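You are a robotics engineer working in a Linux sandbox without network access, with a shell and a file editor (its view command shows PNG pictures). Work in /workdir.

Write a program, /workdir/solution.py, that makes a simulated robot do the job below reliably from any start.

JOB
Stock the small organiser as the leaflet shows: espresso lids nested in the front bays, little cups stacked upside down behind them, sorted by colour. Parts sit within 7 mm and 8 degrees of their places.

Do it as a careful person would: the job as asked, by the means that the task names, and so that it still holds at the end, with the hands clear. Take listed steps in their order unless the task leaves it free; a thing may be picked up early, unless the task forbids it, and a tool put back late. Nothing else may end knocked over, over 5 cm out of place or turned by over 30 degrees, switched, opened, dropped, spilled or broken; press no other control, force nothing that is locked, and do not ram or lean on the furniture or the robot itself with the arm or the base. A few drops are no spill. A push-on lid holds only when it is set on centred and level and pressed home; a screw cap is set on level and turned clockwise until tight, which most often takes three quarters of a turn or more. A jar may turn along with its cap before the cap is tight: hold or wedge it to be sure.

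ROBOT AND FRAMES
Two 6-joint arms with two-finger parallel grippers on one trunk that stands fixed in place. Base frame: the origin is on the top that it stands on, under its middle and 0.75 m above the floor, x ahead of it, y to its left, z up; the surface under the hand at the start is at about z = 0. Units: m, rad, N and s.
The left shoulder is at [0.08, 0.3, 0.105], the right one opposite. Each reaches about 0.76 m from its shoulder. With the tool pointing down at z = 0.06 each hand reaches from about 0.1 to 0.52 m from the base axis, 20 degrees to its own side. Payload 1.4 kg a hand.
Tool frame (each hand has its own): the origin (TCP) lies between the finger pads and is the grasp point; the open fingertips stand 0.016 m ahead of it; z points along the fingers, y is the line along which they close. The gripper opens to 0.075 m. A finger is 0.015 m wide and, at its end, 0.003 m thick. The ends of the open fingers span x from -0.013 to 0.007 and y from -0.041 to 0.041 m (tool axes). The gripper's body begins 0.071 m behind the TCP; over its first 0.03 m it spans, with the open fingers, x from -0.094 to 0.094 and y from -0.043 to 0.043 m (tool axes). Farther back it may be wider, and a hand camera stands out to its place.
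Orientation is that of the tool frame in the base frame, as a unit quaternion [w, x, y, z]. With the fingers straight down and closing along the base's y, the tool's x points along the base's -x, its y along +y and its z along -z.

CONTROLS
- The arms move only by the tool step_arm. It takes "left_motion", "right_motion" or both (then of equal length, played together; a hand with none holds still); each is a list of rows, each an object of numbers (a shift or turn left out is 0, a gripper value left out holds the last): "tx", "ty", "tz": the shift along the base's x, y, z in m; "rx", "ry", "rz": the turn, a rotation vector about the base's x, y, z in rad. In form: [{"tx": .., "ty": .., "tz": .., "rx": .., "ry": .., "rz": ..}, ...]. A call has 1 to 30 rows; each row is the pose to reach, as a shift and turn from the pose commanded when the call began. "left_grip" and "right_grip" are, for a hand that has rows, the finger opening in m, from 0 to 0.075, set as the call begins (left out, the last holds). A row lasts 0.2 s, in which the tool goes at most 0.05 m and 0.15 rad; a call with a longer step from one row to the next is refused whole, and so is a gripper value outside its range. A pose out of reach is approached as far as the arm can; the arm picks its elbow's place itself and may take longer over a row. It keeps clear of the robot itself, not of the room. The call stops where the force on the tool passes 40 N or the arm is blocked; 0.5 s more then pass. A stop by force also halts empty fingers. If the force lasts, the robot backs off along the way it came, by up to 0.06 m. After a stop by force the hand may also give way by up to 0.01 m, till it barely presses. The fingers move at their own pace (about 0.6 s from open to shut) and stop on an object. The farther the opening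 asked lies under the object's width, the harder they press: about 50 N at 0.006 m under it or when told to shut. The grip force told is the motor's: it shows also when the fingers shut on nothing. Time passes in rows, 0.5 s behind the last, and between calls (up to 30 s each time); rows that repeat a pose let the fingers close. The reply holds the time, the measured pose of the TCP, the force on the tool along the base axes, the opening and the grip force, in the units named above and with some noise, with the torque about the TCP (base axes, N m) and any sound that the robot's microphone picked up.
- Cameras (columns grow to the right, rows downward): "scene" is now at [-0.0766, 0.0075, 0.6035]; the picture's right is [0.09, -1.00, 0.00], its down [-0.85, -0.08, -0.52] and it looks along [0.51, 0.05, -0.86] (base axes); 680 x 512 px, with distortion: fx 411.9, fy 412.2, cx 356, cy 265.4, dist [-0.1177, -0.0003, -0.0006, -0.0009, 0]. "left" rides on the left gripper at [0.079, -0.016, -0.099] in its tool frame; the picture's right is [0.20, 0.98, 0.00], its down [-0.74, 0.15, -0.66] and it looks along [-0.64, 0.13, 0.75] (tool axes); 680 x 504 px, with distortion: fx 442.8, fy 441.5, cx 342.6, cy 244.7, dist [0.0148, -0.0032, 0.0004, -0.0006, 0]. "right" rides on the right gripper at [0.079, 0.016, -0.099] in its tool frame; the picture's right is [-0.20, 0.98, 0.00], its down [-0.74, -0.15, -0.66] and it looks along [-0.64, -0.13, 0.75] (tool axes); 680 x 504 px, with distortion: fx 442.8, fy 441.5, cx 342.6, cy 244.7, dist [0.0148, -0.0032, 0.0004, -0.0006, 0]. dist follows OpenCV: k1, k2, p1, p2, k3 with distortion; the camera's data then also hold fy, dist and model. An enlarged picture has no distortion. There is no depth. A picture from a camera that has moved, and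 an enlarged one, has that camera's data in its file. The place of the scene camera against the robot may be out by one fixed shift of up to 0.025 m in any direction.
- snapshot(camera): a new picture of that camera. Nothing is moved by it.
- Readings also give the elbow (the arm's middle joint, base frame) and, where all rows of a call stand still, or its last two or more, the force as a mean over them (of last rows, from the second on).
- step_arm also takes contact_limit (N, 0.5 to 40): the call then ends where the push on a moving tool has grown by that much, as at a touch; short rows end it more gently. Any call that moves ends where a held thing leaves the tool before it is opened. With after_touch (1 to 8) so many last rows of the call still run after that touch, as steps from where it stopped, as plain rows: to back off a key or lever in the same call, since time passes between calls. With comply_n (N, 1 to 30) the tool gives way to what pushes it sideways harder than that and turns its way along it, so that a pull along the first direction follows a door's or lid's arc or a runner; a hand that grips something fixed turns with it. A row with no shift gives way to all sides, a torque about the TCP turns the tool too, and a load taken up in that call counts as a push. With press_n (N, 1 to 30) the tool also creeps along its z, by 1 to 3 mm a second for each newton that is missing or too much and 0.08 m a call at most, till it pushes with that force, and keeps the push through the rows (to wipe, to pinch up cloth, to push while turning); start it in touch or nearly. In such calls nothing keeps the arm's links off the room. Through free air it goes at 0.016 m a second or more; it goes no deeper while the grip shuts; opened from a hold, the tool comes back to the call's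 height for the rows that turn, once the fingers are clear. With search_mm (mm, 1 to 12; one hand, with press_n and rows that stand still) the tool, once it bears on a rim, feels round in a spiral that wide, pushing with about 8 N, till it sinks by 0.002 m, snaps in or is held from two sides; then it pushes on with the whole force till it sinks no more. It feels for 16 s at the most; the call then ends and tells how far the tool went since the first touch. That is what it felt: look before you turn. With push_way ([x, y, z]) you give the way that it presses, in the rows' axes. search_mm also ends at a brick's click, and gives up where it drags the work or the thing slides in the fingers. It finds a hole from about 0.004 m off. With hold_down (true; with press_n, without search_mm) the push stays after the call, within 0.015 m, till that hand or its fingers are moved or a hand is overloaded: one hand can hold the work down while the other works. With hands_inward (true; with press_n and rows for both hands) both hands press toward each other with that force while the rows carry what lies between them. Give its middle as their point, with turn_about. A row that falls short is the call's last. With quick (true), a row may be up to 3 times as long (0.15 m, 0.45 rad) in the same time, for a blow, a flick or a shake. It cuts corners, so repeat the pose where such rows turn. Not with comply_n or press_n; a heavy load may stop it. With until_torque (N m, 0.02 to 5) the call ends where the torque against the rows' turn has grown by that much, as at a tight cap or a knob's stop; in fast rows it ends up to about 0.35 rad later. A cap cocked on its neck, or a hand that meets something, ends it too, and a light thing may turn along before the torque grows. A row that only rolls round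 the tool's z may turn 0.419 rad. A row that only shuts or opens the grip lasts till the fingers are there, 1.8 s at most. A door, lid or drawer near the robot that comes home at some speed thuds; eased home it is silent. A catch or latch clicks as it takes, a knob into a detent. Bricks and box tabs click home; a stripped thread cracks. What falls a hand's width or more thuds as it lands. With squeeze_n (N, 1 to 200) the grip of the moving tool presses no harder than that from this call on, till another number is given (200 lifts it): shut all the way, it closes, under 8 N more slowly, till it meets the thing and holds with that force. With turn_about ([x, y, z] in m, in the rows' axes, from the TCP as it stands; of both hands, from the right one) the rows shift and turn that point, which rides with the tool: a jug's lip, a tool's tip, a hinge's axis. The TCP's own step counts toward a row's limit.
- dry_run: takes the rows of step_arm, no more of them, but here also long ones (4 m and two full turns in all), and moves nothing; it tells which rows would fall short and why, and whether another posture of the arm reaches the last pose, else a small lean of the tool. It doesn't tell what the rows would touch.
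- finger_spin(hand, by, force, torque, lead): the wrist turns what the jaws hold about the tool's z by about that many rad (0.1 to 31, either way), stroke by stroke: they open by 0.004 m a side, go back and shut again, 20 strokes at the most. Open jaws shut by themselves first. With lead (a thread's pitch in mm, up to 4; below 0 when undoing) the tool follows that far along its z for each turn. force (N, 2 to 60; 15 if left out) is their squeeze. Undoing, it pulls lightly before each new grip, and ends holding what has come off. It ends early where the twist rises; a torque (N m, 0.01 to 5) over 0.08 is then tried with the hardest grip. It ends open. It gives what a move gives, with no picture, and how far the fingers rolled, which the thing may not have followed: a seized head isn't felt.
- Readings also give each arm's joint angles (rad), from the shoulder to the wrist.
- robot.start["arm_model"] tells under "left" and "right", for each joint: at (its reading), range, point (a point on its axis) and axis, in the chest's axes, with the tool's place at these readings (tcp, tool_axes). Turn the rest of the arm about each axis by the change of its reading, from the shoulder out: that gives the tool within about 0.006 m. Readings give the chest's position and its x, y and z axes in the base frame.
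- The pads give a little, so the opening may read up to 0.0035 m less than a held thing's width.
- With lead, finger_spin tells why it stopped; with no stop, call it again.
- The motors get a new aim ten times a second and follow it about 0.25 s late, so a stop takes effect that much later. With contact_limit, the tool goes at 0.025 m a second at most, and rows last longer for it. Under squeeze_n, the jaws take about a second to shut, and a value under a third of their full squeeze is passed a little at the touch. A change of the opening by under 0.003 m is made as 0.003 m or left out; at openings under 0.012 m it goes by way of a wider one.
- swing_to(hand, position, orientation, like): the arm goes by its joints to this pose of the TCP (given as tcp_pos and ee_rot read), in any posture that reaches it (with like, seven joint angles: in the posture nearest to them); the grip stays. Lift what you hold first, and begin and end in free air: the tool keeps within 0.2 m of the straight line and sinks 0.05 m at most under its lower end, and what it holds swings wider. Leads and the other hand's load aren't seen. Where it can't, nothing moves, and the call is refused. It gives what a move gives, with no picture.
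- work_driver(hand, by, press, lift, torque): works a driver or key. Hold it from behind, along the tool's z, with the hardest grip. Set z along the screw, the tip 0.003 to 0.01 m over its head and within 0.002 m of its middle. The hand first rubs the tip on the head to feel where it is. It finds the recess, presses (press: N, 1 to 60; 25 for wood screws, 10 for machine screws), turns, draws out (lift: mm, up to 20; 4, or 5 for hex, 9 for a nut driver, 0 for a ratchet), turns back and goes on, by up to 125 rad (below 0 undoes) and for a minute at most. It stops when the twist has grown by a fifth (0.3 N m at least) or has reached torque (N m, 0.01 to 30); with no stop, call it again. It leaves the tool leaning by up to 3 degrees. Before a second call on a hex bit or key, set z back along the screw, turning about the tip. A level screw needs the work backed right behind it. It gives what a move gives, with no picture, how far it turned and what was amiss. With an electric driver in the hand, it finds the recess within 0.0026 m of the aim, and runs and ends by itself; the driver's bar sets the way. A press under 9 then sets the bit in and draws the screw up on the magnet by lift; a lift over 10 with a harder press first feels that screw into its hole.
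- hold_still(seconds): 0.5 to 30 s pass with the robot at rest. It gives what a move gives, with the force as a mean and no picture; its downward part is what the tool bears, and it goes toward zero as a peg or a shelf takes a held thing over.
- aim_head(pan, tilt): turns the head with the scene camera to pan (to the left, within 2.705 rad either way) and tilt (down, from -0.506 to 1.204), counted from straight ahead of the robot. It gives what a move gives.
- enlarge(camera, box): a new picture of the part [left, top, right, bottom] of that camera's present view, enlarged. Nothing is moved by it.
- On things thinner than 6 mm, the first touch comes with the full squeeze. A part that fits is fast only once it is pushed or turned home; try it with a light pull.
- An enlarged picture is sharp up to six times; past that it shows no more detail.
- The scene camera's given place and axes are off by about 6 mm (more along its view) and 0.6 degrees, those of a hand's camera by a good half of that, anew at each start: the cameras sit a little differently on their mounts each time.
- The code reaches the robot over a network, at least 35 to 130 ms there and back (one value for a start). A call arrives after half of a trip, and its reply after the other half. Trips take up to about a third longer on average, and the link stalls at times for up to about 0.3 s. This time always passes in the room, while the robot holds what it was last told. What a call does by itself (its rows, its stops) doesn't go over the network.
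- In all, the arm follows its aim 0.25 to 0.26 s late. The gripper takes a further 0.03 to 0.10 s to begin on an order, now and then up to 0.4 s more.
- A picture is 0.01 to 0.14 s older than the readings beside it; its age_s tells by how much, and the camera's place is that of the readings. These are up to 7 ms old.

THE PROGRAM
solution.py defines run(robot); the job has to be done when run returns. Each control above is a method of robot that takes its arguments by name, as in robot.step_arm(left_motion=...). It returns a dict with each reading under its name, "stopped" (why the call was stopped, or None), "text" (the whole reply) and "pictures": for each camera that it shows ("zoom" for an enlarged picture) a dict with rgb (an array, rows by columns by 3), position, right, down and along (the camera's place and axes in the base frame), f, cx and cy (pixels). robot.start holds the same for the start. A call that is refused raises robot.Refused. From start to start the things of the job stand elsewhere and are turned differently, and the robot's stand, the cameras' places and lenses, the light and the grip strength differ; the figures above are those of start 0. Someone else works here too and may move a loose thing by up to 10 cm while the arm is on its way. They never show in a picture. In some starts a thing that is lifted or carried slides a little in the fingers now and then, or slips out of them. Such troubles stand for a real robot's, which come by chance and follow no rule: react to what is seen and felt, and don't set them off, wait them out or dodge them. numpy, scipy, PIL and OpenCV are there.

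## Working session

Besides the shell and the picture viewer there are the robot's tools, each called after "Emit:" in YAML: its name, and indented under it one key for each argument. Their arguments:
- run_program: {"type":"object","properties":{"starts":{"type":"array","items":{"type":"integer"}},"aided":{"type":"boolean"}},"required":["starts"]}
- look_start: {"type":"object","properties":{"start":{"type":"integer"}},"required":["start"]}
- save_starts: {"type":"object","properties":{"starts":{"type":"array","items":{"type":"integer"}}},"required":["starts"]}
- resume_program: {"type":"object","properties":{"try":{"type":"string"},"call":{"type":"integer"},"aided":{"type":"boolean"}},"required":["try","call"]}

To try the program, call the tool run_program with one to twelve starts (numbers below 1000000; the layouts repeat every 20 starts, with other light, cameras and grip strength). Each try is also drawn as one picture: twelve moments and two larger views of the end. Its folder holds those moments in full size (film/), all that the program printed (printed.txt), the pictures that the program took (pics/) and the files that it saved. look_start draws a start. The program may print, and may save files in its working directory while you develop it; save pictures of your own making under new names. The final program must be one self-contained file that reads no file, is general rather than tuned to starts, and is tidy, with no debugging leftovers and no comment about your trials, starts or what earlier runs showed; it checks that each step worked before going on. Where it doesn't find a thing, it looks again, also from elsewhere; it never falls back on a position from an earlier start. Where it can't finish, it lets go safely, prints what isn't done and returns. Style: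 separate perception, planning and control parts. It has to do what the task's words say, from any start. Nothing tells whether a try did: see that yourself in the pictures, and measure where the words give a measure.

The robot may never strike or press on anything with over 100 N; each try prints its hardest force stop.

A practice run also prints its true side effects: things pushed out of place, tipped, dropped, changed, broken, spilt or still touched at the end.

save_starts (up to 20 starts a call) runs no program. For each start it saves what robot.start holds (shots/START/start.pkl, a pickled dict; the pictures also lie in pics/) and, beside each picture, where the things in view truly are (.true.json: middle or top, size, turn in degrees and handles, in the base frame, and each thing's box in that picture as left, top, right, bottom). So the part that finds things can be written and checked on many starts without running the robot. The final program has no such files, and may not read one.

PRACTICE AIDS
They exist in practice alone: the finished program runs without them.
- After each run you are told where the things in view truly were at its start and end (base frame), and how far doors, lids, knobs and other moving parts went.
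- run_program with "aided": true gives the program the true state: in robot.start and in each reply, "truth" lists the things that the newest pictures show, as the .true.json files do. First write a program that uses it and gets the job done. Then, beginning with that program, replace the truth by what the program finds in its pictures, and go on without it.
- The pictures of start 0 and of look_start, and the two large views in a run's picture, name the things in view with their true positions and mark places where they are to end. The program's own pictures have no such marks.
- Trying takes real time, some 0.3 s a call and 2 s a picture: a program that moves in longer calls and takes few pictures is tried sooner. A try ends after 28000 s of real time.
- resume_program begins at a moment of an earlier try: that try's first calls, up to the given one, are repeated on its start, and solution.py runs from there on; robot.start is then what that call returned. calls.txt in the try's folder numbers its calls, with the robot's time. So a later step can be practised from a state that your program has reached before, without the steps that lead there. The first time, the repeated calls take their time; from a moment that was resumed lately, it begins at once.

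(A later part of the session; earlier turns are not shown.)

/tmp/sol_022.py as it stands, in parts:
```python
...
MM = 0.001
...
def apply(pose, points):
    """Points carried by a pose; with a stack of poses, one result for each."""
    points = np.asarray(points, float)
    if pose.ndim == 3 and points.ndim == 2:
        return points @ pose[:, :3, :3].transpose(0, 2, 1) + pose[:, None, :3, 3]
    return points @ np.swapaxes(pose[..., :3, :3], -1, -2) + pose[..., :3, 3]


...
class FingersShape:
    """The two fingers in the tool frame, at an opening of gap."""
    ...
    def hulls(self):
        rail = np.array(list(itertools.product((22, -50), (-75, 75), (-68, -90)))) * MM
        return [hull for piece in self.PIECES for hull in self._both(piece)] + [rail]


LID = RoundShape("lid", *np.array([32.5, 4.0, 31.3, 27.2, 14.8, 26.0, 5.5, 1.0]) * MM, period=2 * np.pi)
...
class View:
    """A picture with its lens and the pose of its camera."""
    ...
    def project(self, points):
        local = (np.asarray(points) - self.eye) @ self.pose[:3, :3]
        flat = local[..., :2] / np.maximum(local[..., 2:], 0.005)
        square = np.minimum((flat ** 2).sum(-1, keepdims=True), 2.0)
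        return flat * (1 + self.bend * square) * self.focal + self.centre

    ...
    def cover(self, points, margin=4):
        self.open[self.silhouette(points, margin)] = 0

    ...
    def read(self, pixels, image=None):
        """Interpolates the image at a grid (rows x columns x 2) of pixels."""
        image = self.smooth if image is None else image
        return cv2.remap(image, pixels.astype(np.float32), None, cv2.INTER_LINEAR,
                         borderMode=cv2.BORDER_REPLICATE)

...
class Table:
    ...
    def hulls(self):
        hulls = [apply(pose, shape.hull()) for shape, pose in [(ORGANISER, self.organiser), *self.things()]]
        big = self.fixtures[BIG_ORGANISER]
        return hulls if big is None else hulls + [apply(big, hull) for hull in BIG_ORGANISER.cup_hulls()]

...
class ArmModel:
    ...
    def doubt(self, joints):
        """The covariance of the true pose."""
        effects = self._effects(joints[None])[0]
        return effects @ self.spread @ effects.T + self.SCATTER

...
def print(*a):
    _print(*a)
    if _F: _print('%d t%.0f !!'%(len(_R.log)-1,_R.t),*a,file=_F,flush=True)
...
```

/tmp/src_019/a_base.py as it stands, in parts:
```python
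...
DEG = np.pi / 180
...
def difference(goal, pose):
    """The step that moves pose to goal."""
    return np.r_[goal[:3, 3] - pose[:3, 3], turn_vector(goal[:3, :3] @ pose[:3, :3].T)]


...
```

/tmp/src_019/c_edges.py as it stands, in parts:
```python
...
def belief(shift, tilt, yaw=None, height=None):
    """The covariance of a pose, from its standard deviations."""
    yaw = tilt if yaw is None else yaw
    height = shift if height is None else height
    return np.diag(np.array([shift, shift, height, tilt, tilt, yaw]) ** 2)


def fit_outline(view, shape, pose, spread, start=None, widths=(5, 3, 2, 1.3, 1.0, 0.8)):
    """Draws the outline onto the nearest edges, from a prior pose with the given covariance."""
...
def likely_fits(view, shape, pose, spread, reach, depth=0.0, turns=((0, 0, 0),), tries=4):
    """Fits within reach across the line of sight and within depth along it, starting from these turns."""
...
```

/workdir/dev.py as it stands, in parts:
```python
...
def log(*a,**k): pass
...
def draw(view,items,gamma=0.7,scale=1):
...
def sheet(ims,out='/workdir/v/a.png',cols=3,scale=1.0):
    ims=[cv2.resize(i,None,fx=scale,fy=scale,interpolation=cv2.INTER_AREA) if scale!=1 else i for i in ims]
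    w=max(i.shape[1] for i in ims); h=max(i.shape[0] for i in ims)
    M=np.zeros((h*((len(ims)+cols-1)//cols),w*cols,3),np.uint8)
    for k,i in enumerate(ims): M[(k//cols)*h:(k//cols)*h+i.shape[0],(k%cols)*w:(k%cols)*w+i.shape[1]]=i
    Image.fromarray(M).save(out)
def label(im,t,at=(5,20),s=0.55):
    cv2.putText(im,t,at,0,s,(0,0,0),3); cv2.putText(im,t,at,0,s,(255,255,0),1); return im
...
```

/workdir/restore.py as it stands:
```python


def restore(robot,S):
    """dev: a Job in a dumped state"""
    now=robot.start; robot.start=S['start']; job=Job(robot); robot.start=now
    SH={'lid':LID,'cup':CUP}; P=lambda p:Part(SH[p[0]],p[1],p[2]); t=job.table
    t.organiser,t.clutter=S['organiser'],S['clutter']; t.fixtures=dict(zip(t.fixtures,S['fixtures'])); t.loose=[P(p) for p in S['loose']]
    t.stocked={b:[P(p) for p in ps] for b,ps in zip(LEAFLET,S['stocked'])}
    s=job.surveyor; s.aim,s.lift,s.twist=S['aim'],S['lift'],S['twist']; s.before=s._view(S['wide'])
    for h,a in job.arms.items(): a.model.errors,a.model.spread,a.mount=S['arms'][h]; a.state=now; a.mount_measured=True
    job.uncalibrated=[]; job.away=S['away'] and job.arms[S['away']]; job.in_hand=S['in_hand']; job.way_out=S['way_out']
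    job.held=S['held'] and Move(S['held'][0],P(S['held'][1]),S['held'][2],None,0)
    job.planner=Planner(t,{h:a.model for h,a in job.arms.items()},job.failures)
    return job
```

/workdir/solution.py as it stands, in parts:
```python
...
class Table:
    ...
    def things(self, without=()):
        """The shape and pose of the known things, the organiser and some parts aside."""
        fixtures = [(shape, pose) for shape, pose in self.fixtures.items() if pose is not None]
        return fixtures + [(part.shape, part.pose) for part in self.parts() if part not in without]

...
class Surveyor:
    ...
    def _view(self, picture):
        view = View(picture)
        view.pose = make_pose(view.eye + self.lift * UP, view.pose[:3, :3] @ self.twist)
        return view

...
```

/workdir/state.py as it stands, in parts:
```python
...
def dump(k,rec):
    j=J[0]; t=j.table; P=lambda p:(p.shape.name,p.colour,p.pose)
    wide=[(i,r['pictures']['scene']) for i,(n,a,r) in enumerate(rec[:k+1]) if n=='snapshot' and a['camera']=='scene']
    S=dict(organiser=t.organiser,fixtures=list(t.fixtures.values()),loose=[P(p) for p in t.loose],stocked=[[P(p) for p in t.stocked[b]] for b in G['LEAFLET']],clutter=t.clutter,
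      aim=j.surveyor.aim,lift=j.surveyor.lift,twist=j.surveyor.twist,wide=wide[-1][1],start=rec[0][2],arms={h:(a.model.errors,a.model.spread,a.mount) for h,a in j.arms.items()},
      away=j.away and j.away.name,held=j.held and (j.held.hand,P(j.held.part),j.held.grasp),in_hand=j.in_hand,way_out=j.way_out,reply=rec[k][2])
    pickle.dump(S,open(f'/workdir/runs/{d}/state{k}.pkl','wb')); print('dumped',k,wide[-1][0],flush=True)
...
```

```bash
cd /workdir && cat t42.py | head -30; ls runs; grep -l "not in the hand\|left the tool" runs/*/printed.txt; for f in $(grep -l "not in the hand\|left the tool" runs/01[3-9]*/printed.txt); do echo == $f; cat $f | cut -c1-150 | head -8; done
```

```text
import glob,re,numpy as np
for f in sorted(glob.glob('runs/01[2-9]_*/dev.txt')):
    first=True; what=''; n=0; out=[]; t0=0
    for l in open(f):
        w=l.split()
        if ' MOVE ' in l: what=' '.join(w[3:5]+w[8:13])
        if ' grip ' in l: first=True; n+=1; t0=int(w[1][1:])
        if ' held ' in l and '[' in l:
            e=np.array(l[l.index('[')+1:l.index(']')].split(),float)
            if abs(e[5])>6.5 or np.linalg.norm(e[:3])>(6 if first else 4.5) or np.hypot(*e[3:5])>5: out.append('   carry %d +%ds %s %s %s'%(n,int(w[1][1:])-t0,what,'first' if first else '',l.strip()[:110]))
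            first=False
        if '!!' in l and ('left the tool' in l or 'not in the hand' in l and 'Drawing' not in l): out.append('   carry %d +%ds %s %s'%(n,int(w[1][1:])-t0,what,l.strip()[:110]))
    print(f,n); 
    for o in out: print(o)
002_start11
003_start11
004_start11
005_start11
006_start11
007_start11
008_start1
008_start12
008_start13
008_start2
008_start23
008_start29
008_start4
008_start6
009_start1
010_start0
010_start1
010_start13
010_start9
011_start0
011_start21
011_start29
011_start33
012_start21
013_start21
014_start0
014_start21
014_start29
014_start33
015_start0
016_start21
017_start42
017_start43
017_start44
017_start45
017_start46
017_start47
017_start48
017_start50
017_start51
017_start52
018_start63
018_start65
018_start67
018_start68
019_start49
019_start53
019_start54
019_start55
019_start56
019_start57
019_start58
019_start59
019_start60
019_start61
020_start1
021_start1
022_start49
023_start49
024_start42
024_start44
runs/010_start0/printed.txt
runs/010_start1/printed.txt
runs/010_start13/printed.txt
runs/010_start9/printed.txt
runs/011_start0/printed.txt
runs/011_start21/printed.txt
runs/011_start29/printed.txt
runs/018_start63/printed.txt
runs/018_start65/printed.txt
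runs/018_start67/printed.txt
runs/018_start68/printed.txt
runs/019_start49/printed.txt
runs/019_start53/printed.txt
runs/019_start61/printed.txt
runs/022_start49/printed.txt
runs/024_start42/printed.txt
== runs/018_start63/printed.txt
The white cup at (0.367, 0.068) does not sit well.
The brown cup at (0.366, -0.030) does not sit well.
The black lid at (0.287, -0.031) does not sit well.
Trying again, because the black lid is not in the hand.
The black lid at (0.287, -0.036) does not sit well.
Trying again, because injected drop.
Drawing back again, because the white lid is not in the hand.
The white lid at (0.291, 0.068) does not sit well.
== runs/018_start65/printed.txt
The white cup at (0.379, 0.080) does not sit well.
The brown cup at (0.376, -0.009) does not sit well.
Trying again, because injected drop.
Drawing back again, because the black lid is not in the hand.
The black lid at (0.301, -0.020) does not sit well.
The black lid at (0.301, -0.021) does not sit well.
== runs/018_start67/printed.txt
The white cup at (0.384, 0.084) does not sit well.
The brown cup at (0.382, -0.014) does not sit well.
The black lid at (0.308, -0.011) does not sit well.
Trying again, because the black lid is not in the hand.
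The black lid at (0.309, -0.010) does not sit well.
The black lid at (0.306, -0.014) does not sit well.
Trying again, because the black lid is not in the hand.
Trying again, because injected drop.
== runs/018_start68/printed.txt
Trying again, because the white cup at (0.372, 0.280) is turned otherwise than it seemed.
Trying again, because the white cup at (0.372, 0.280) is turned otherwise than it seemed.
Trying again, because the left arm does not get to where it should.
The brown cup at (0.304, -0.016) does not sit well.
Trying again, because injected drop.
Drawing back again, because the black lid is not in the hand.
The black lid at (0.226, -0.025) does not sit well.
Trying again, because the black lid is not in the hand.
== runs/019_start49/printed.txt
Trying again, because the black lid at (0.241, 0.072) is not there.
Trying again, because the left arm stopped: stopped in row 8 (left hand): the held thing left the tool; the commanded pose is now the measured one.
Drawing back again, because the white lid is not in the hand.
Trying again, because none of the white lids can be found or reached.
Trying again, because none of the white lids can be found or reached.
Trying again, because none of the white lids can be found or reached.
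Trying again, because none of the white lids can be found or reached.
Trying again, because none of the white lids can be found or reached.
== runs/019_start53/printed.txt
Trying again, because the left arm stopped: stopped in row 11 (left hand): the held thing left the tool; the commanded pose is now the measured one.
Drawing back again, because the black lid is not in the hand.
Trying again, because none of the black lids can be found or reached.
Trying again, because none of the black lids can be found or reached.
Trying again, because none of the black lids can be found or reached.
Trying again, because none of the black lids can be found or reached.
Trying again, because none of the black lids can be found or reached.
Trying again, because none of the black lids can be found or reached.
== runs/019_start61/printed.txt
Trying again, because the white cup at (0.389, 0.283) is turned otherwise than it seemed.
Trying again, because the white cup at (0.389, 0.283) is turned otherwise than it seemed.
Trying again, because the white cup at (0.389, 0.283) is turned otherwise than it seemed.
Trying again, because the white cup at (0.389, 0.283) is turned otherwise than it seemed.
The white cup at (0.316, 0.069) does not sit well.
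Trying again, because the white cup at (0.316, 0.069) is turned otherwise than it seemed.
The white cup at (0.316, 0.069) does not sit well.
The white cup at (0.315, 0.067) does not sit well.
```

```bash
cd /workdir && python t42.py | cut -c1-200; for r in 019_start49 019_start53; do echo == $r; grep -v "^      TRUE [cl]" runs/$r/dev.txt | grep -B8 -A6 "left the tool" | cut -c1-200 | head -24; done; cat t49.py
```

```text
runs/014_start0/dev.txt 16
   carry 7 +2s black lid left lean 17 yaw 15 first 198 t364 held s0.83 v0.86 [ -1.1   0.6   1.1  -0.2   0.  -10.1] gap 64.0/14.9 Fz -1.5 mark -10
   carry 12 +6s black lid left lean 17 yaw 10  336 t629 held s0.76 v0.87 [ 2.3 -0.8 -0.1 -2.4 -1.1  8.7] gap 64.0/17.3 Fz 1.1 mark 9
runs/014_start21/dev.txt 14
runs/014_start29/dev.txt 17
runs/014_start33/dev.txt 15
runs/015_start0/dev.txt 0
runs/016_start21/dev.txt 0
runs/017_start42/dev.txt 17
runs/017_start43/dev.txt 18
   carry 1 +31s white cup right lean 17 yaw 1  70 t139 held s0.79 v0.76 [-0.5  2.6 -0.7  0.4  0.3  6.9] gap 48.3/1.7 Fz -1.2 mark 5
runs/017_start44/dev.txt 16
runs/017_start45/dev.txt 16
   carry 14 +1s white lid left lean 24 yaw -41 first 407 t719 held s0.73 v0.86 [-5.5  3.9  3.2 -0.1  1.4 -0.9] gap 63.2/7.3 Fz -0.1 mark -1
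runs/017_start46/dev.txt 18
runs/017_start47/dev.txt 18
runs/017_start48/dev.txt 18
runs/017_start50/dev.txt 16
runs/017_start51/dev.txt 17
   carry 15 +7s white lid left lean 24 yaw -41  396 t618 held s0.70 v0.87 [-8.5 -0.6  2.8 -0.5 -1.2  2.2] gap 62.7/5.3 Fz 0.3 mark 2
runs/017_start52/dev.txt 18
   carry 11 +5s black lid left lean -0 yaw -84  310 t520 held s0.85 v0.84 [-2.4  2.5  3.4  0.5  2.2  0. ] gap 64.5/27.8 Fz 0.0 mark 0
runs/018_start63/dev.txt 24
   carry 1 +29s white cup right lean 24 yaw 5  70 t105 held s0.60 v0.81 [ 3.9  2.  -1.3  0.1  0.2  1.7] gap 48.3/0.9 Fz -0.5 mark 2
   carry 8 +19s black lid left lean 17 yaw -71  289 t406 held s0.43 v0.92 [ 7.2 -0.3 -3.5 -0.8 -0.9  0. ] gap 64.5/17.0 Fz -0.9 mark None
   carry 9 +2s black lid left lean 31 yaw 1 first 344 t473 held s0.73 v0.79 [-6.5  0.4  7.1  1.3 -0.5  0.7] gap 64.0/15.6 Fz -0.7 mark 1
   carry 10 +17s black lid left lean 17 yaw -105  383 t529 held s0.76 v0.86 [-4.  -0.1  2.3 -0.7  1.3  2. ] gap 64.5/20.5 Fz 1.1 mark 2
   carry 11 +1s black lid right lean 17 yaw -12 405 t565 !! Trying again, because the black lid is not in the hand.
   carry 15 +13s black lid left lean 17 yaw -109  504 t736 held s0.45 v0.91 [ 9.   2.  -4.4  0.6  0.7  0. ] gap 64.5/21.2 Fz 0.5 mark None
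   carry 16 +1s black lid right lean 24 yaw 8 first 531 t771 held s0.73 v0.88 [-2.6  0.9  0.7  3.2 -5.9  3.9] gap 64.0/15.9 Fz -0.7 mark 4
   carry 17 +6s black lid left lean -0 yaw -84  562 t813 held s0.81 v0.82 [ -0.9   1.7   2.7   0.3   0.7 -12.8] gap 64.0/18.9 Fz 0.9 mark -13
   carry 20 +5s white lid left lean 24 yaw -41  640 t932 held s0.83 v0.85 [-4.2 -0.2  0.4 -0.   3.  -8.1] gap 64.0/17.9 Fz 1.3 mark -8
   carry 22 +7s white lid right lean 17 yaw 130  713 t1032 held s0.89 v0.87 [ -0.2  -0.2  -0.3  -1.4  -0.8 -10.1] gap 64.3/15.8 Fz 0.2 mark -10
   carry 23 +4s white lid right lean 24 yaw -6 741 t1070 !! Trying again, because the right arm stopped: stopped in row 3 (right hand): the held thing left t
runs/018_start65/dev.txt 21
   carry 4 +3s white cup left lean 17 yaw -32 first 127 t203 held s0.71 v0.80 [ 2.6 -2.8 -0.2 -0.6 -0.3 -7.5] gap 48.0/0.9 Fz 0.3 mark -9
   carry 10 +6s black lid right lean 17 yaw 3  326 t474 held s0.69 v0.85 [-1.6 -6.7  2.8  3.6 -0.5  7. ] gap 64.3/22.1 Fz 0.6 mark 7
runs/018_start67/dev.txt 26
   carry 9 +1s black lid left lean 24 yaw 1 278 t399 !! Trying again, because the black lid is not in the hand.
   carry 17 +0s black lid left lean -0 yaw -99 510 t750 !! Trying again, because the black lid is not in the hand.
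runs/018_start68/dev.txt 24
   carry 1 +14s white cup right lean 24 yaw 8  53 t90 held s0.64 v0.81 [ 2.6  1.4 -1.  -0.2  0.9  8.9] gap 48.0/0.9 Fz 0.3 mark 11
   carry 1 +18s white cup right lean 24 yaw 8  57 t94 held s0.86 v0.79 [-2.9 -0.9  1.   0.3 -0.7 -8.7] gap 48.0/1.2 Fz 0.3 mark -10
   carry 3 +1s white cup left lean 17 yaw -0 first 128 t221 held s0.70 v0.78 [ 1.8  1.7  1.   0.4 -2.2 -7.3] gap 47.0/2.4 Fz -0.7 mark -6
   carry 11 +2s black lid left lean 17 yaw -1 first 369 t571 held s0.59 v0.89 [ 2.  -1.1 -0.4  4.7 -2.7  1.1] gap 62.4/3.4 Fz -1.3 mark None
   carry 14 +11s black lid right lean 17 yaw 35  450 t699 held s0.53 v0.87 [ 4.4 -0.6 -2.3  0.5 -0.4  0. ] gap 64.3/26.5 Fz 0.4 mark None
   carry 14 +15s black lid right lean 17 yaw 35  454 t703 held s0.77 v0.85 [-4.3  0.6  2.2 -0.4  0.4  0.1] gap 64.3/26.3 Fz 0.4 mark 0
   carry 15 +1s black lid left lean -0 yaw -110 479 t739 !! Trying again, because the black lid is not in the hand.
runs/019_start49/dev.txt 18
   carry 16 +6s white lid left lean 31 yaw -36 459 t759 !! Trying again, because the left arm stopped: stopped in row 8 (left hand): the held thing left the 
runs/019_start53/dev.txt 12
   carry 6 +5s black lid left lean 17 yaw -70 199 t309 !! Trying again, because the left arm stopped: stopped in row 11 (left hand): the held thing left the
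runs/019_start54/dev.txt 17
runs/019_start55/dev.txt 20
   carry 6 +6s black lid left lean 17 yaw -70  191 t321 held s0.77 v0.88 [ 0.6 -0.3  0.7  1.  -1.5 -9.3] gap 64.0/17.4 Fz 0.4 mark -9
   carry 8 +10s black lid left lean 17 yaw -99  243 t412 held s0.67 v0.86 [ 0.4 -0.1 -0.6 -2.7  0.3 17. ] gap 64.6/20.1 Fz 0.6 mark 17
   carry 16 +7s black lid left lean 17 yaw -115  484 t802 held s0.75 v0.84 [ -1.8  -0.4   1.1  -0.3   0.5 -10.2] gap 63.8/16.6 Fz -1.1 mark -10
runs/019_start56/dev.txt 17
   carry 5 +2s brown cup left lean 24 yaw -16 first 156 t245 held s0.81 v0.79 [ 2.5  2.7  0.9  2.2 -0.9 -6.8] gap 48.2/1.5 Fz -0.3 mark -7
runs/019_start57/dev.txt 17
   carry 12 +7s black lid left lean -0 yaw -99 first 345 t576 held s0.80 v0.83 [-1.7  3.9  6.8  0.4  2.7 -1. ] gap 64.4/20.4 Fz 0.1 mark -1
   carry 16 +2s white lid left lean -20 yaw -88 first 462 t779 held s0.65 v0.85 [ 1.5 -1.5  0.5 -2.8 -3.3  6.9] gap 64.0/20.3 Fz -0.8 mark 7
runs/019_start58/dev.txt 15
runs/019_start59/dev.txt 16
runs/019_start60/dev.txt 18
runs/019_start61/dev.txt 21
   carry 2 +1s white cup left lean 31 yaw 86 first 102 t190 held s0.55 v0.87 [ 5.8  4.   1.1 -1.  -2.1  0.2] gap 48.1/0.7 Fz -1.0 mark 0
   carry 5 +2s white cup left lean 17 yaw -0 first 195 t336 held s0.75 v0.80 [ 1.4 -3.1  0.1  0.7  0.4  8.6] gap 48.1/0.4 Fz -1.9 mark 10
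   carry 10 +2s black lid left lean 17 yaw -94 353 t572 !! Trying again, because the black lid is not in the hand.
   carry 21 +0s white lid left lean 24 yaw -51 first 622 t1026 held s0.72 v0.93 [-7.   4.4  3.8  0.1 -0.8  0.1] gap 64.0/17.6 Fz -0.9 mark 0
== 019_start49
34 t64 survey org [340.4 -88.4] -0.5 loose 11 all True
34 t64 MOVE white cup at (0.456, -0.253) right lean 17 yaw 0 -> 24 BAY cost 0.1
37 t76 locate s0.73 v1.00 [ 3.8 -2.  -1.5 -0.4 -0.1  0. ] {'again': False}
37 t76 mark mark 3
41 t80 locate s0.77 v0.86 [-2.1  2.1  3.3 -0.1 -0.5 -0. ] {'again': True}
41 t80 mark mark -3
42 t81 down [ 0.3  0.4 -6.2 -0.4 -0.5 -0.3] gap 65.0/0.0 Fz 0.0
43 t82 down [ 0.4  0.3 -0.4 -0.1 -0.  -0. ] gap 65.0/0.0 Fz 1.0
45 t84 STOP gap 48.3/0.9 Fz 0.3 {'stop': 'stopped in row 1 (right hand): the held thing left the tool; the commanded pose is now the measured one'}
46 t85 grip [ 0.3  0.7 -0.   0.1 -0.   0. ] gap 48.3/1.2 Fz 0.1
48 t86 held s0.78 v0.77 [ 2.4 -1.6  0.7 -1.1 -1.   1.2] gap 48.3/1.3 Fz -1.5 mark 1
50 t91 held s0.75 v0.75 [-0.8 -0.3  0.9  0.  -0.3 -1.2] gap 48.3/1.4 Fz -1.0 mark -1
50 t91 locate s0.74 v0.35 [0.1 1.3 2.  0.1 0.2 0.3] {'again': False}
53 t95 held s0.77 v0.76 [ 0.1  0.1 -0.2 -0.   0.1  0.2] gap 48.3/0.8 Fz 0.1 mark 0
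53 t95 locate s0.86 v0.23 [ 0.6 -1.   1.2  0.1 -0.  -0.3] {'again': True}
--
64 t108 MOVE white cup at (0.448, 0.168) left lean 38 yaw 57 -> -90 [150. -80.] cost 8.6
67 t120 locate s0.84 v1.00 [-5.6  7.1 -3.3  0.6  0.6  0. ] {'again': False}
67 t120 mark mark -2
71 t124 locate s0.70 v0.72 [-0.4 -2.2 -0.8  0.   0.3  0. ] {'again': True}
71 t124 mark mark -1
72 t125 down [  0.3  -0.8 -21.3   0.2   0.1  -0.2] gap 65.0/0.0 Fz -0.1
73 t126 down [ 0.1  0.6 -9.9  0.   0.1  0.3] gap 65.0/0.1 Fz -0.4
74 t127 down [-0.2 -1.6  0.6  0.  -0.1 -0.2] gap 65.0/0.1 Fz -1.0
== 019_start53
40 t64 survey org [336.9  20.8] 0.6 loose 11 all True
40 t64 MOVE white cup at (0.455, -0.141) right lean 24 yaw 16 -> 41 BAY cost 1.7
43 t74 locate s0.80 v1.00 [ 0.7 -7.2 -2.8 -0.6 -1.1 -0. ] {'again': False}
43 t74 mark mark 0
46 t77 locate s0.81 v0.80 [-3.1 -0.5  1.  -0.5 -0.1 -0. ] {'again': True}
46 t77 mark mark 0
47 t78 down [ -1.6  -1.7 -10.2  -0.2   0.   -0.1] gap 65.2/0.0 Fz -0.2
48 t80 down [-1.9 -1.9 -0.4 -0.  -0.2 -0.3] gap 65.2/0.2 Fz 0.6
50 t82 STOP gap 48.2/1.0 Fz 0.8 {'stop': 'stopped in row 1 (right hand): the held thing left the tool; the commanded pose is now the measured one'}
51 t82 grip [-1.7 -2.   0.2  0.2 -0.1 -0.3] gap 48.2/1.1 Fz 0.6
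53 t84 held s0.80 v0.79 [ 0.3  0.5  0.9 -0.6 -1.6 -0.2] gap 48.2/1.0 Fz -0.2 mark 1
55 t88 held s0.78 v0.79 [-0.3 -0.5  0.1 -0.6 -0.2 -0.7] gap 48.2/0.9 Fz 0.3 mark -2
55 t88 locate s0.83 v0.32 [ 2.1  1.9  1.5 -0.2  0.4 -0. ] {'again': False}
59 t92 held s0.81 v0.80 [-0.3 -0.2 -0.5 -1.3  1.9  1.1] gap 48.2/1.0 Fz -0.2 mark -1
59 t92 locate s0.86 v0.18 [ 1.7 -1.1  1.2  0.1  0.1  0.1] {'again': True}
--
71 t107 MOVE white cup at (0.553, 0.282) left lean 45 yaw 70 -> -90 [150. -20.] cost 16.9
74 t121 locate s0.65 v0.96 [-1.2  4.8  0.1  1.  -0.6 -0. ] {'again': False}
74 t121 mark mark 1
78 t124 locate s0.74 v0.71 [-1.4 -3.7  0.2  0.8 -0.3 -0. ] {'again': True}
78 t124 mark mark -1
79 t126 down [ 1.  -1.6 -9.4  0.5  0.1 -0.2] gap 64.8/0.0 Fz -0.1
80 t127 down [-0.1  1.9 -6.  -0.2  0.5  0.3] gap 64.8/0.0 Fz 0.5
81 t128 down+ [ 1.1 -0.6  1.9 -0.2 -0.3 -0.1] gap 64.8/0.0 Fz 0.6
from dev import *
import time
exec(open('restore.py').read())
ims=[]
for run,sk,w,zs in (('019_start49',461,463,(465,464)),('019_start53',201,203,(204,))):
    S=pickle.load(open(f'runs/{run}/state{sk}.pkl','rb')); rec=pickle.load(open(f'runs/{run}/log.pkl','rb'))
    class R: start=S['reply']
    job=restore(R(),S); s=job.surveyor; wide=s._view(rec[w][2]['pictures']['scene'])
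    spots=changed_spots(s.before,wide); print(spots/MM)
    print([ (t['centre'],t['tilt']) for t in rec[w][2]['truth'] if t['name']=='espresso lid' and t['tilt']>3], job.table.organiser[:3,3],[t['centre'] for t in rec[w][2]['truth'] if t['name']=='small organiser'])
    v=s._view(rec[zs[0]][2]['pictures']['zoom'])
    for spot in spots[:2]:
        for shape in (LID,CUP):
            t=time.time(); f=find_anyhow(v,shape,spot,(0,)); 
            print(shape.name,'%.2f %.2f'%(f.support,f.seen),apply(f.pose,shape.height/2*UP)/MM,'tilt %.0f low %.1f'%(np.arccos(f.pose[2,2])/DEG,apply(f.pose,shape.hull())[:,2].min()/MM),'%.1fs'%(time.time()-t))
            if f.merit>0.3: ims.append(label(draw(v,[(shape,f.pose)]),'%.2f'%f.merit))
sheet(ims,cols=3,scale=0.65)
```

```bash
cd /workdir && cat > t53.py <<'E'
import sys,pickle,os,numpy as np
src=open('/tmp/sol_022.py').read(); os.makedirs('/tmp/rp',exist_ok=True)
G={'__name__':'__main__'}; exec(src,G); OUT=[]
s0=G['Job'].sight_fallen
def sight(s,arm,part,lately=None):
    pose,mount,gap,joints=arm.pose,arm.mount,arm.gap,arm.joints
    r=s0(s,arm,part,lately); k=R.k
    OUT.append(dict(k=k,pic=R.rec[k][2]['pictures'][arm.name],truth=R.rec[k][2]['truth'],tool=pose,mount=mount,gap=gap,doubt=arm.model.doubt(joints),part=part.pose,lately=lately,res=r,org=s.table.organiser))
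    pickle.dump(OUT,open('/workdir/sight022.pkl','wb')); return r
G['Job'].sight_fallen=sight
class Replay:
    class Refused(Exception): pass
    def __init__(s,d):
        s.rec=pickle.load(open(f'/workdir/runs/{d}/log.pkl','rb')); s.start=s.rec[0][2]; s.k=0
    def __getattr__(s,n):
        def g(**a):
            s.k+=1
            if s.k>169 or s.rec[s.k][0]!=n: raise SystemExit('end of log %d'%s.k)
            return s.rec[s.k][2]
        return g
G['Rec'].save=lambda s:0; os.chdir('/tmp/rp'); R=Replay('022_start49')
try: G['run'](R)
except SystemExit as e: print(e)
E
export OMP_NUM_THREADS=1; time python t53.py
cat > t54.py <<'E'
from dev import *
O=pickle.load(open('sight022.pkl','rb')); ims=[]
for o in O:
    v=View(o['pic'],o['tool']@o['mount'])
    for hull in FingersShape(o['gap']).hulls(): v.cover(apply(o['tool'],hull))
    px=v.project(o['part'][:3,3]).astype(int)
    im=draw(v,[(LID,o['part'],(0,255,0)),(LID,o['res'],(255,0,0))],gamma=0.8)
    x=np.clip(px[0]-170,0,340); y=np.clip(px[1]-110,0,284)
    ims.append(label(np.ascontiguousarray(im[y:y+220,x:x+340]),str(o['k'])))
    print(o['k'],np.sqrt(np.diag(o['doubt']))/U,v.eye/MM,o['part'][:3,3]/MM)
sheet(ims,cols=4,scale=1.0)
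E
python t54.py
```

```text
Trying again, because the left arm stopped: stopped in row 1 (left hand): the held thing left the tool; the commanded pose is now the measured one.
Drawing back again, because the white lid is not in the hand.
Trying again, because the white lid is not in the hand.
end of log 170
7 [3.72 3.44 3.95 0.72 0.83 0.73] [172.26 222.92  53.26] [294.07  64.52  15.18]
11 [3.8  3.59 3.56 0.74 0.78 0.72] [222.02 144.1   48.65] [294.07  64.52  15.18]
39 [3.46 3.86 3.48 0.95 0.81 0.74] [155.82  46.06 218.89] [128.25  44.09  14.96]
41 [3.68 4.14 3.6  0.95 0.81 0.73] [131.91  28.67 163.2 ] [128.25  44.09  14.96]
60 [3.86 3.44 3.82 0.76 0.81 0.72] [198.95 185.6   53.69] [376.18  88.77  15.17]
64 [3.85 3.48 3.58 0.76 0.78 0.72] [246.67 151.12  62.39] [376.18  88.77  15.17]
77 [3.43 3.64 3.42 0.81 0.7  0.71] [176.39  75.66  53.96] [376.18  88.78  15.2 ]
80 [3.7  3.67 3.29 0.79 0.71 0.71] [258.66  71.56  37.62] [376.18  88.78  15.2 ]
106 [3.46 3.88 3.49 0.95 0.81 0.74] [149.44  49.09 217.89] [124.11  45.82  14.91]
109 [3.67 4.16 3.6  0.95 0.81 0.73] [128.32  28.58 164.51] [124.11  45.82  14.91]
137 [3.6  4.32 3.88 0.88 0.73 0.72] [117.2   56.08  49.98] [ 175.74 -139.56   15.69]
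140 [3.81 4.37 3.93 0.88 0.73 0.72] [133.21 -24.51  42.93] [ 175.74 -139.56   15.69]
166 [3.45 3.88 3.47 0.95 0.8  0.75] [154.77  33.02 217.64] [125.62  32.12  14.87]
168 [3.63 4.16 3.57 0.95 0.8  0.73] [127.09  15.33 165.26] [125.62  32.12  14.87]
real	1m58.336s
user	1m57.261s
sys	0m0.991s
```

View /workdir/v/a.png

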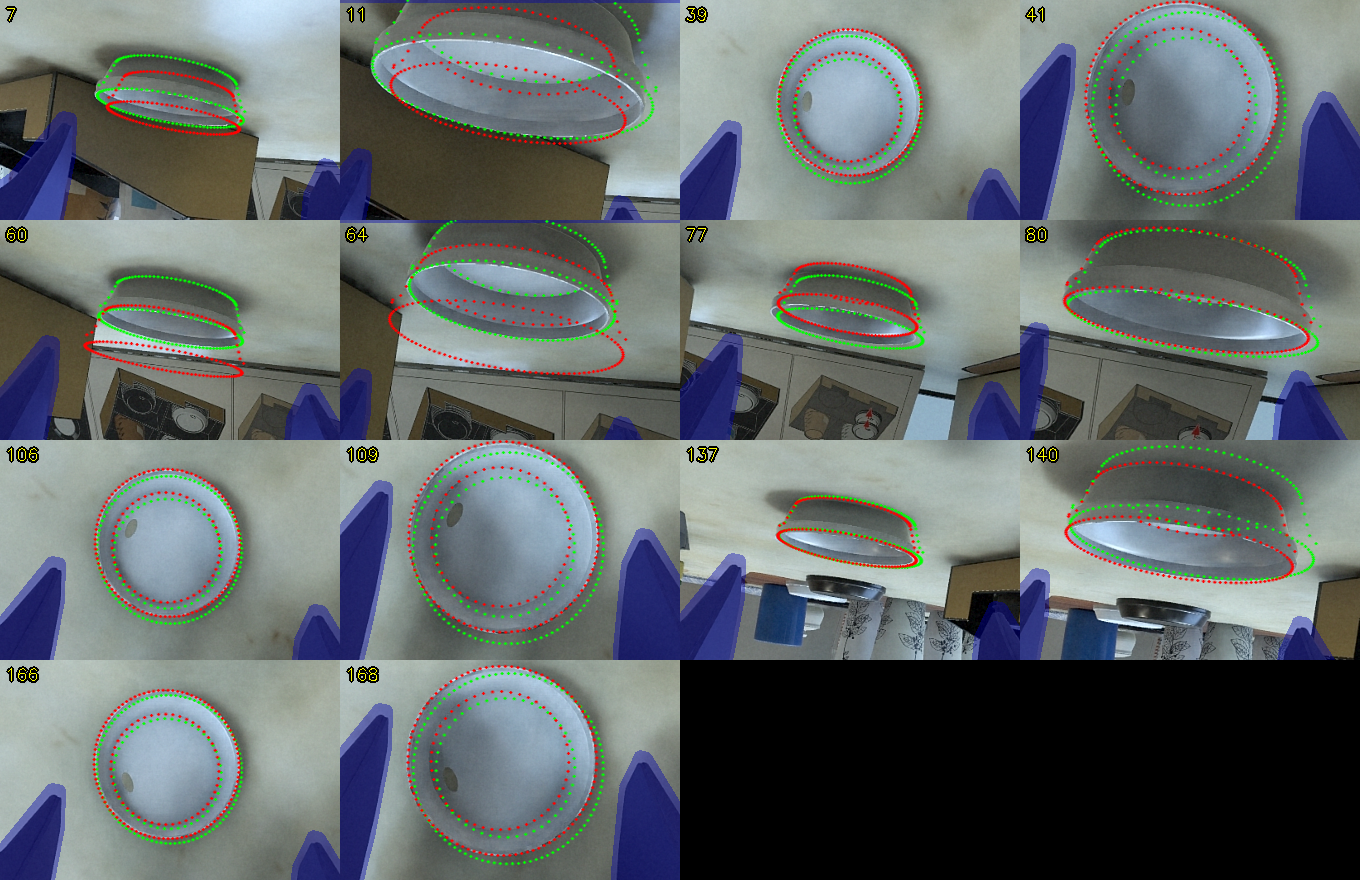

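```bash
cd /workdir && cat > t55.py <<'E'
from dev import *
O=pickle.load(open('sight022.pkl','rb')); ims=[]
for o in O:
    v=View(o['pic'],o['tool']@o['mount'])
    for hull in FingersShape(o['gap']).hulls(): v.cover(apply(o['tool'],hull))
    pose=o['part']; spread=belief(6*MM,3*DEG)
    fits=likely_fits(v,LID,pose,spread,14*MM,8*MM,tries=8)+[fit_outline(v,LID,pose,spread)]
    print(o['k'],' | '.join('%.2f %s'%(f.support,(difference(f.pose,pose)[:3]/MM).round(0)) for f in sorted(fits,key=lambda f:-f.merit)[:5]),'direct %.2f'%fits[-1].support,(difference(fits[-1].pose,pose)[:3]/MM).round(0))
    fit=max(fits,key=lambda f:f.merit-np.linalg.norm((f.pose-pose)[:3,3])/0.1)
    px=v.project(o['part'][:3,3]).astype(int)
    im=draw(v,[(LID,fit.pose,(255,0,0))],gamma=0.8)
    x=np.clip(px[0]-170,0,340); y=np.clip(px[1]-110,0,284)
    ims.append(label(np.ascontiguousarray(im[y:y+220,x:x+340]),str(o['k'])))
sheet(ims,cols=4,scale=1.0)
E
python t55.py
```

```text
7 0.65 [-0. -2. -0.] | 0.65 [-0. -2. -0.] | 0.60 [ 1. -4. -6.] | 0.43 [ 0. -3. -4.] | 0.42 [-5.  1. -3.] direct 0.65 [-0. -2. -0.]
11 0.80 [ 1. -3. -0.] | 0.80 [ 1. -3. -0.] | 0.80 [ 1. -3. -0.] | 0.70 [ 2. -4. -1.] | 0.55 [ 1. -3. -6.] direct 0.80 [ 1. -3. -0.]
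39 0.69 [-3. -2. -3.] | 0.69 [-2. -3. -0.] | 0.69 [-3. -2. -3.] | 0.68 [-2. -3. -0.] direct 0.69 [-3. -2. -3.]
41 0.67 [-1. -4. -2.] | 0.66 [-1. -4. -2.] | 0.66 [-1. -4. -2.] | 0.65 [-1. -4. -2.] | 0.32 [-6. -1. -4.] direct 0.66 [-1. -4. -2.]
60 0.71 [ 5. -3. -2.] | 0.51 [-2. -3. -2.] | 0.46 [-2. -3. -3.] | 0.45 [-1. -3. -4.] | 0.45 [-0. -0. -2.] direct 0.71 [ 5. -3. -2.]
64 0.76 [ 2. -3. -1.] | 0.76 [ 2. -3. -1.] | 0.76 [ 2. -3. -1.] | 0.76 [ 2. -3. -1.] | 0.76 [ 2. -3. -1.] direct 0.76 [ 2. -3. -1.]
77 0.62 [ 4. -3. -2.] | 0.55 [ 9. -2. -7.] | 0.55 [ 9. -2. -8.] | 0.44 [1. 1. 7.] | 0.44 [1. 1. 7.] direct 0.62 [ 4. -3. -2.]
80 0.72 [ 3. -1. -1.] | 0.72 [ 3. -1. -1.] | 0.72 [ 3. -1. -1.] | 0.72 [ 3. -1. -1.] | 0.53 [ 3. -1. -6.] direct 0.72 [ 3. -1. -1.]
106 0.69 [-2. -3. -1.] | 0.69 [-2. -3. -0.] | 0.69 [-2. -3. -1.] | 0.69 [-2. -3. -1.] direct 0.69 [-2. -3. -0.]
109 0.64 [-2. -3. -2.] | 0.64 [-2. -4. -2.] | 0.63 [-2. -3. -2.] | 0.63 [-2. -3. -2.] | 0.34 [-7. -1. -4.] direct 0.64 [-2. -3. -2.]
137 0.59 [ 1. -6. -1.] | 0.59 [ 1. -6. -1.] | 0.59 [ 1. -6. -1.] | 0.59 [ 1. -6. -1.] | 0.53 [-13.  11.   1.] direct 0.59 [ 1. -6. -1.]
140 0.71 [ 0. -9.  0.] | 0.71 [ 0. -9.  0.] | 0.39 [-4. -1.  1.] | 0.37 [-5.  1.  1.] | 0.37 [ 2. -8. -2.] direct 0.37 [ 2. -8. -2.]
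166 0.69 [-1. -2. -0.] | 0.69 [-1. -2. -0.] | 0.69 [-1. -2. -0.] | 0.68 [-1. -2. -0.] direct 0.69 [-1. -2. -0.]
168 0.62 [-1. -3. -2.] | 0.62 [-1. -3. -2.] | 0.61 [-1. -3. -2.] | 0.36 [-2. -3.  5.] | 0.31 [-6. -1. -5.] direct 0.62 [-1. -3. -2.]
```

View /workdir/v/a.png

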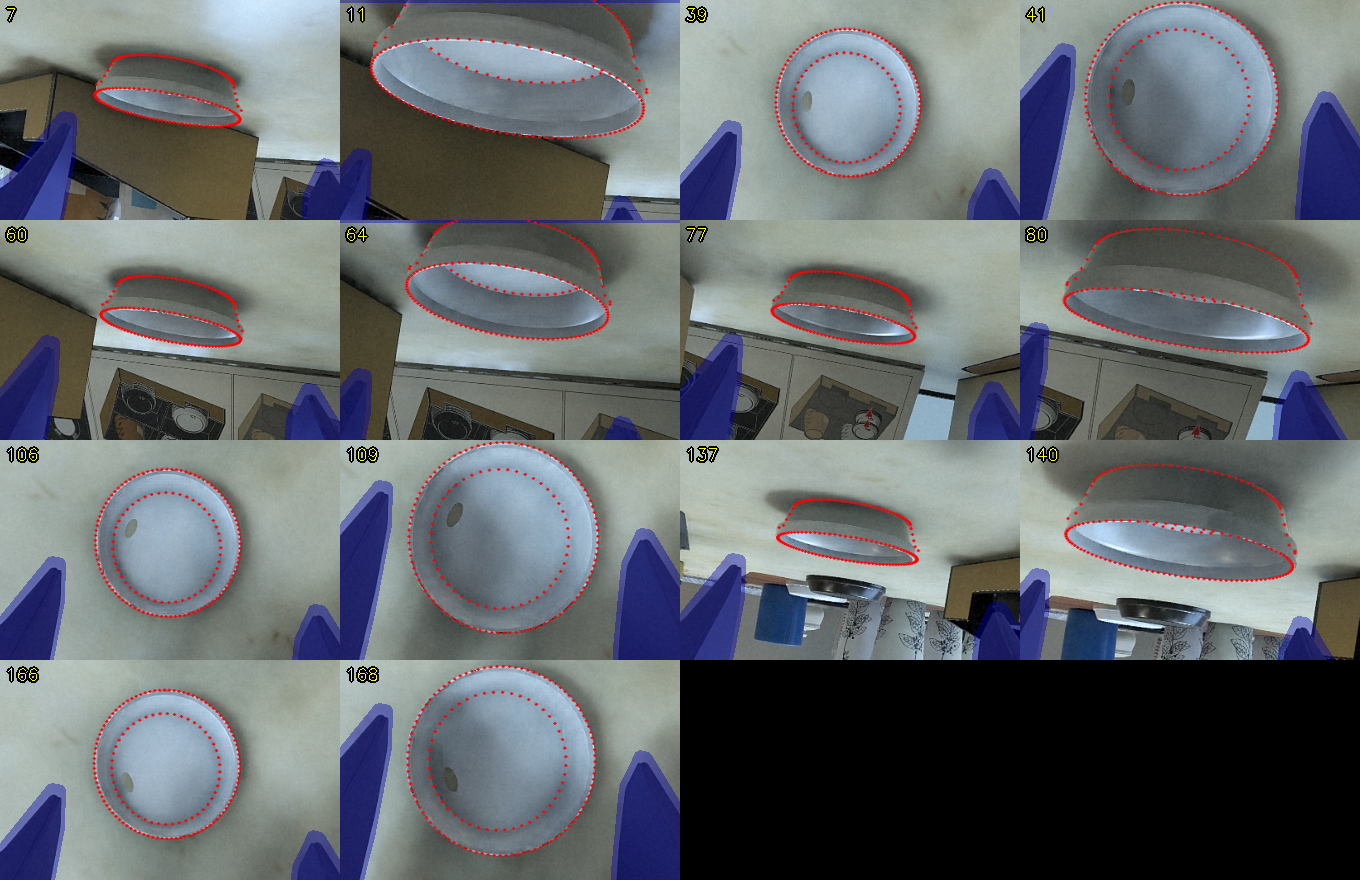

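```bash
cd /workdir && cp solution.py /tmp/sol_024.py && cat > dumpfallen.py <<'E'
# dumpfallen.py sol run -> cases of _look_for_fallen
import sys,pickle,os,numpy as np,copy
src=open(sys.argv[1]).read(); os.makedirs('/tmp/rp'+sys.argv[2],exist_ok=True)
G={'__name__':'__main__'}; exec(src,G); OUT=[]
e0=G['Surveyor']._look_for_fallen
def look(s,wide,spot):
    k=R.k; t=s.table; things=[(sh.name,p) for sh,p in t.things() if hasattr(sh,'name')]; org=t.organiser
    e0(s,wide,spot)
    if R.k>k:
        pic=R.rec[R.k][2]['pictures']['zoom']
        OUT.append(dict(run=sys.argv[2],k=R.k,pic=pic,pose=s._view(pic).pose,spot=spot,things=things,org=org,truth=R.rec[R.k][2]['truth']))
        pickle.dump(OUT,open('/workdir/fallen_%s.pkl'%sys.argv[2],'wb'))
G['Surveyor']._look_for_fallen=look
class Replay:
    class Refused(Exception): pass
    def __init__(s,d):
        s.rec=pickle.load(open(f'/workdir/runs/{d}/log.pkl','rb')); s.start=s.rec[0][2]; s.k=0
    def __getattr__(s,n):
        def g(**a):
            s.k+=1
            if s.k>=min(len(s.rec),272) or s.rec[s.k][0]!=n: raise SystemExit('end of log %d'%s.k)
            return s.rec[s.k][2]
        return g
G['Rec'].save=lambda s:0; os.chdir('/tmp/rp'+sys.argv[2]); R=Replay(sys.argv[2])
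try: G['run'](R)
except SystemExit as e: print(e)
print(len(OUT))
E
export OMP_NUM_THREADS=1; (python dumpfallen.py /tmp/sol_022.py 022_start49 | tail -2) & (python dumpfallen.py /tmp/sol_024.py 024_start42 | tail -2; python dumpfallen.py /tmp/sol_024.py 024_start44 | tail -2); wait; cat ed.py
```

```text
trouble the white lid is not in the hand
6
trouble the white lid at (0.352, 0.100) is not there
6
end of log 272
21
def sub(f,a,b,n=1):
    f='/workdir/src/'+f if '/' not in f else f
    s=open(f).read(); assert a in s,(f,a); open(f,'w').write(s.replace(a,b,n))
def between(f,a,b,new):
    f='/workdir/src/'+f if '/' not in f else f
    s=open(f).read(); i=s.index(a); j=s.index(b,i+1) if b else len(s); open(f,'w').write(s[:i]+new+s[j:])
```

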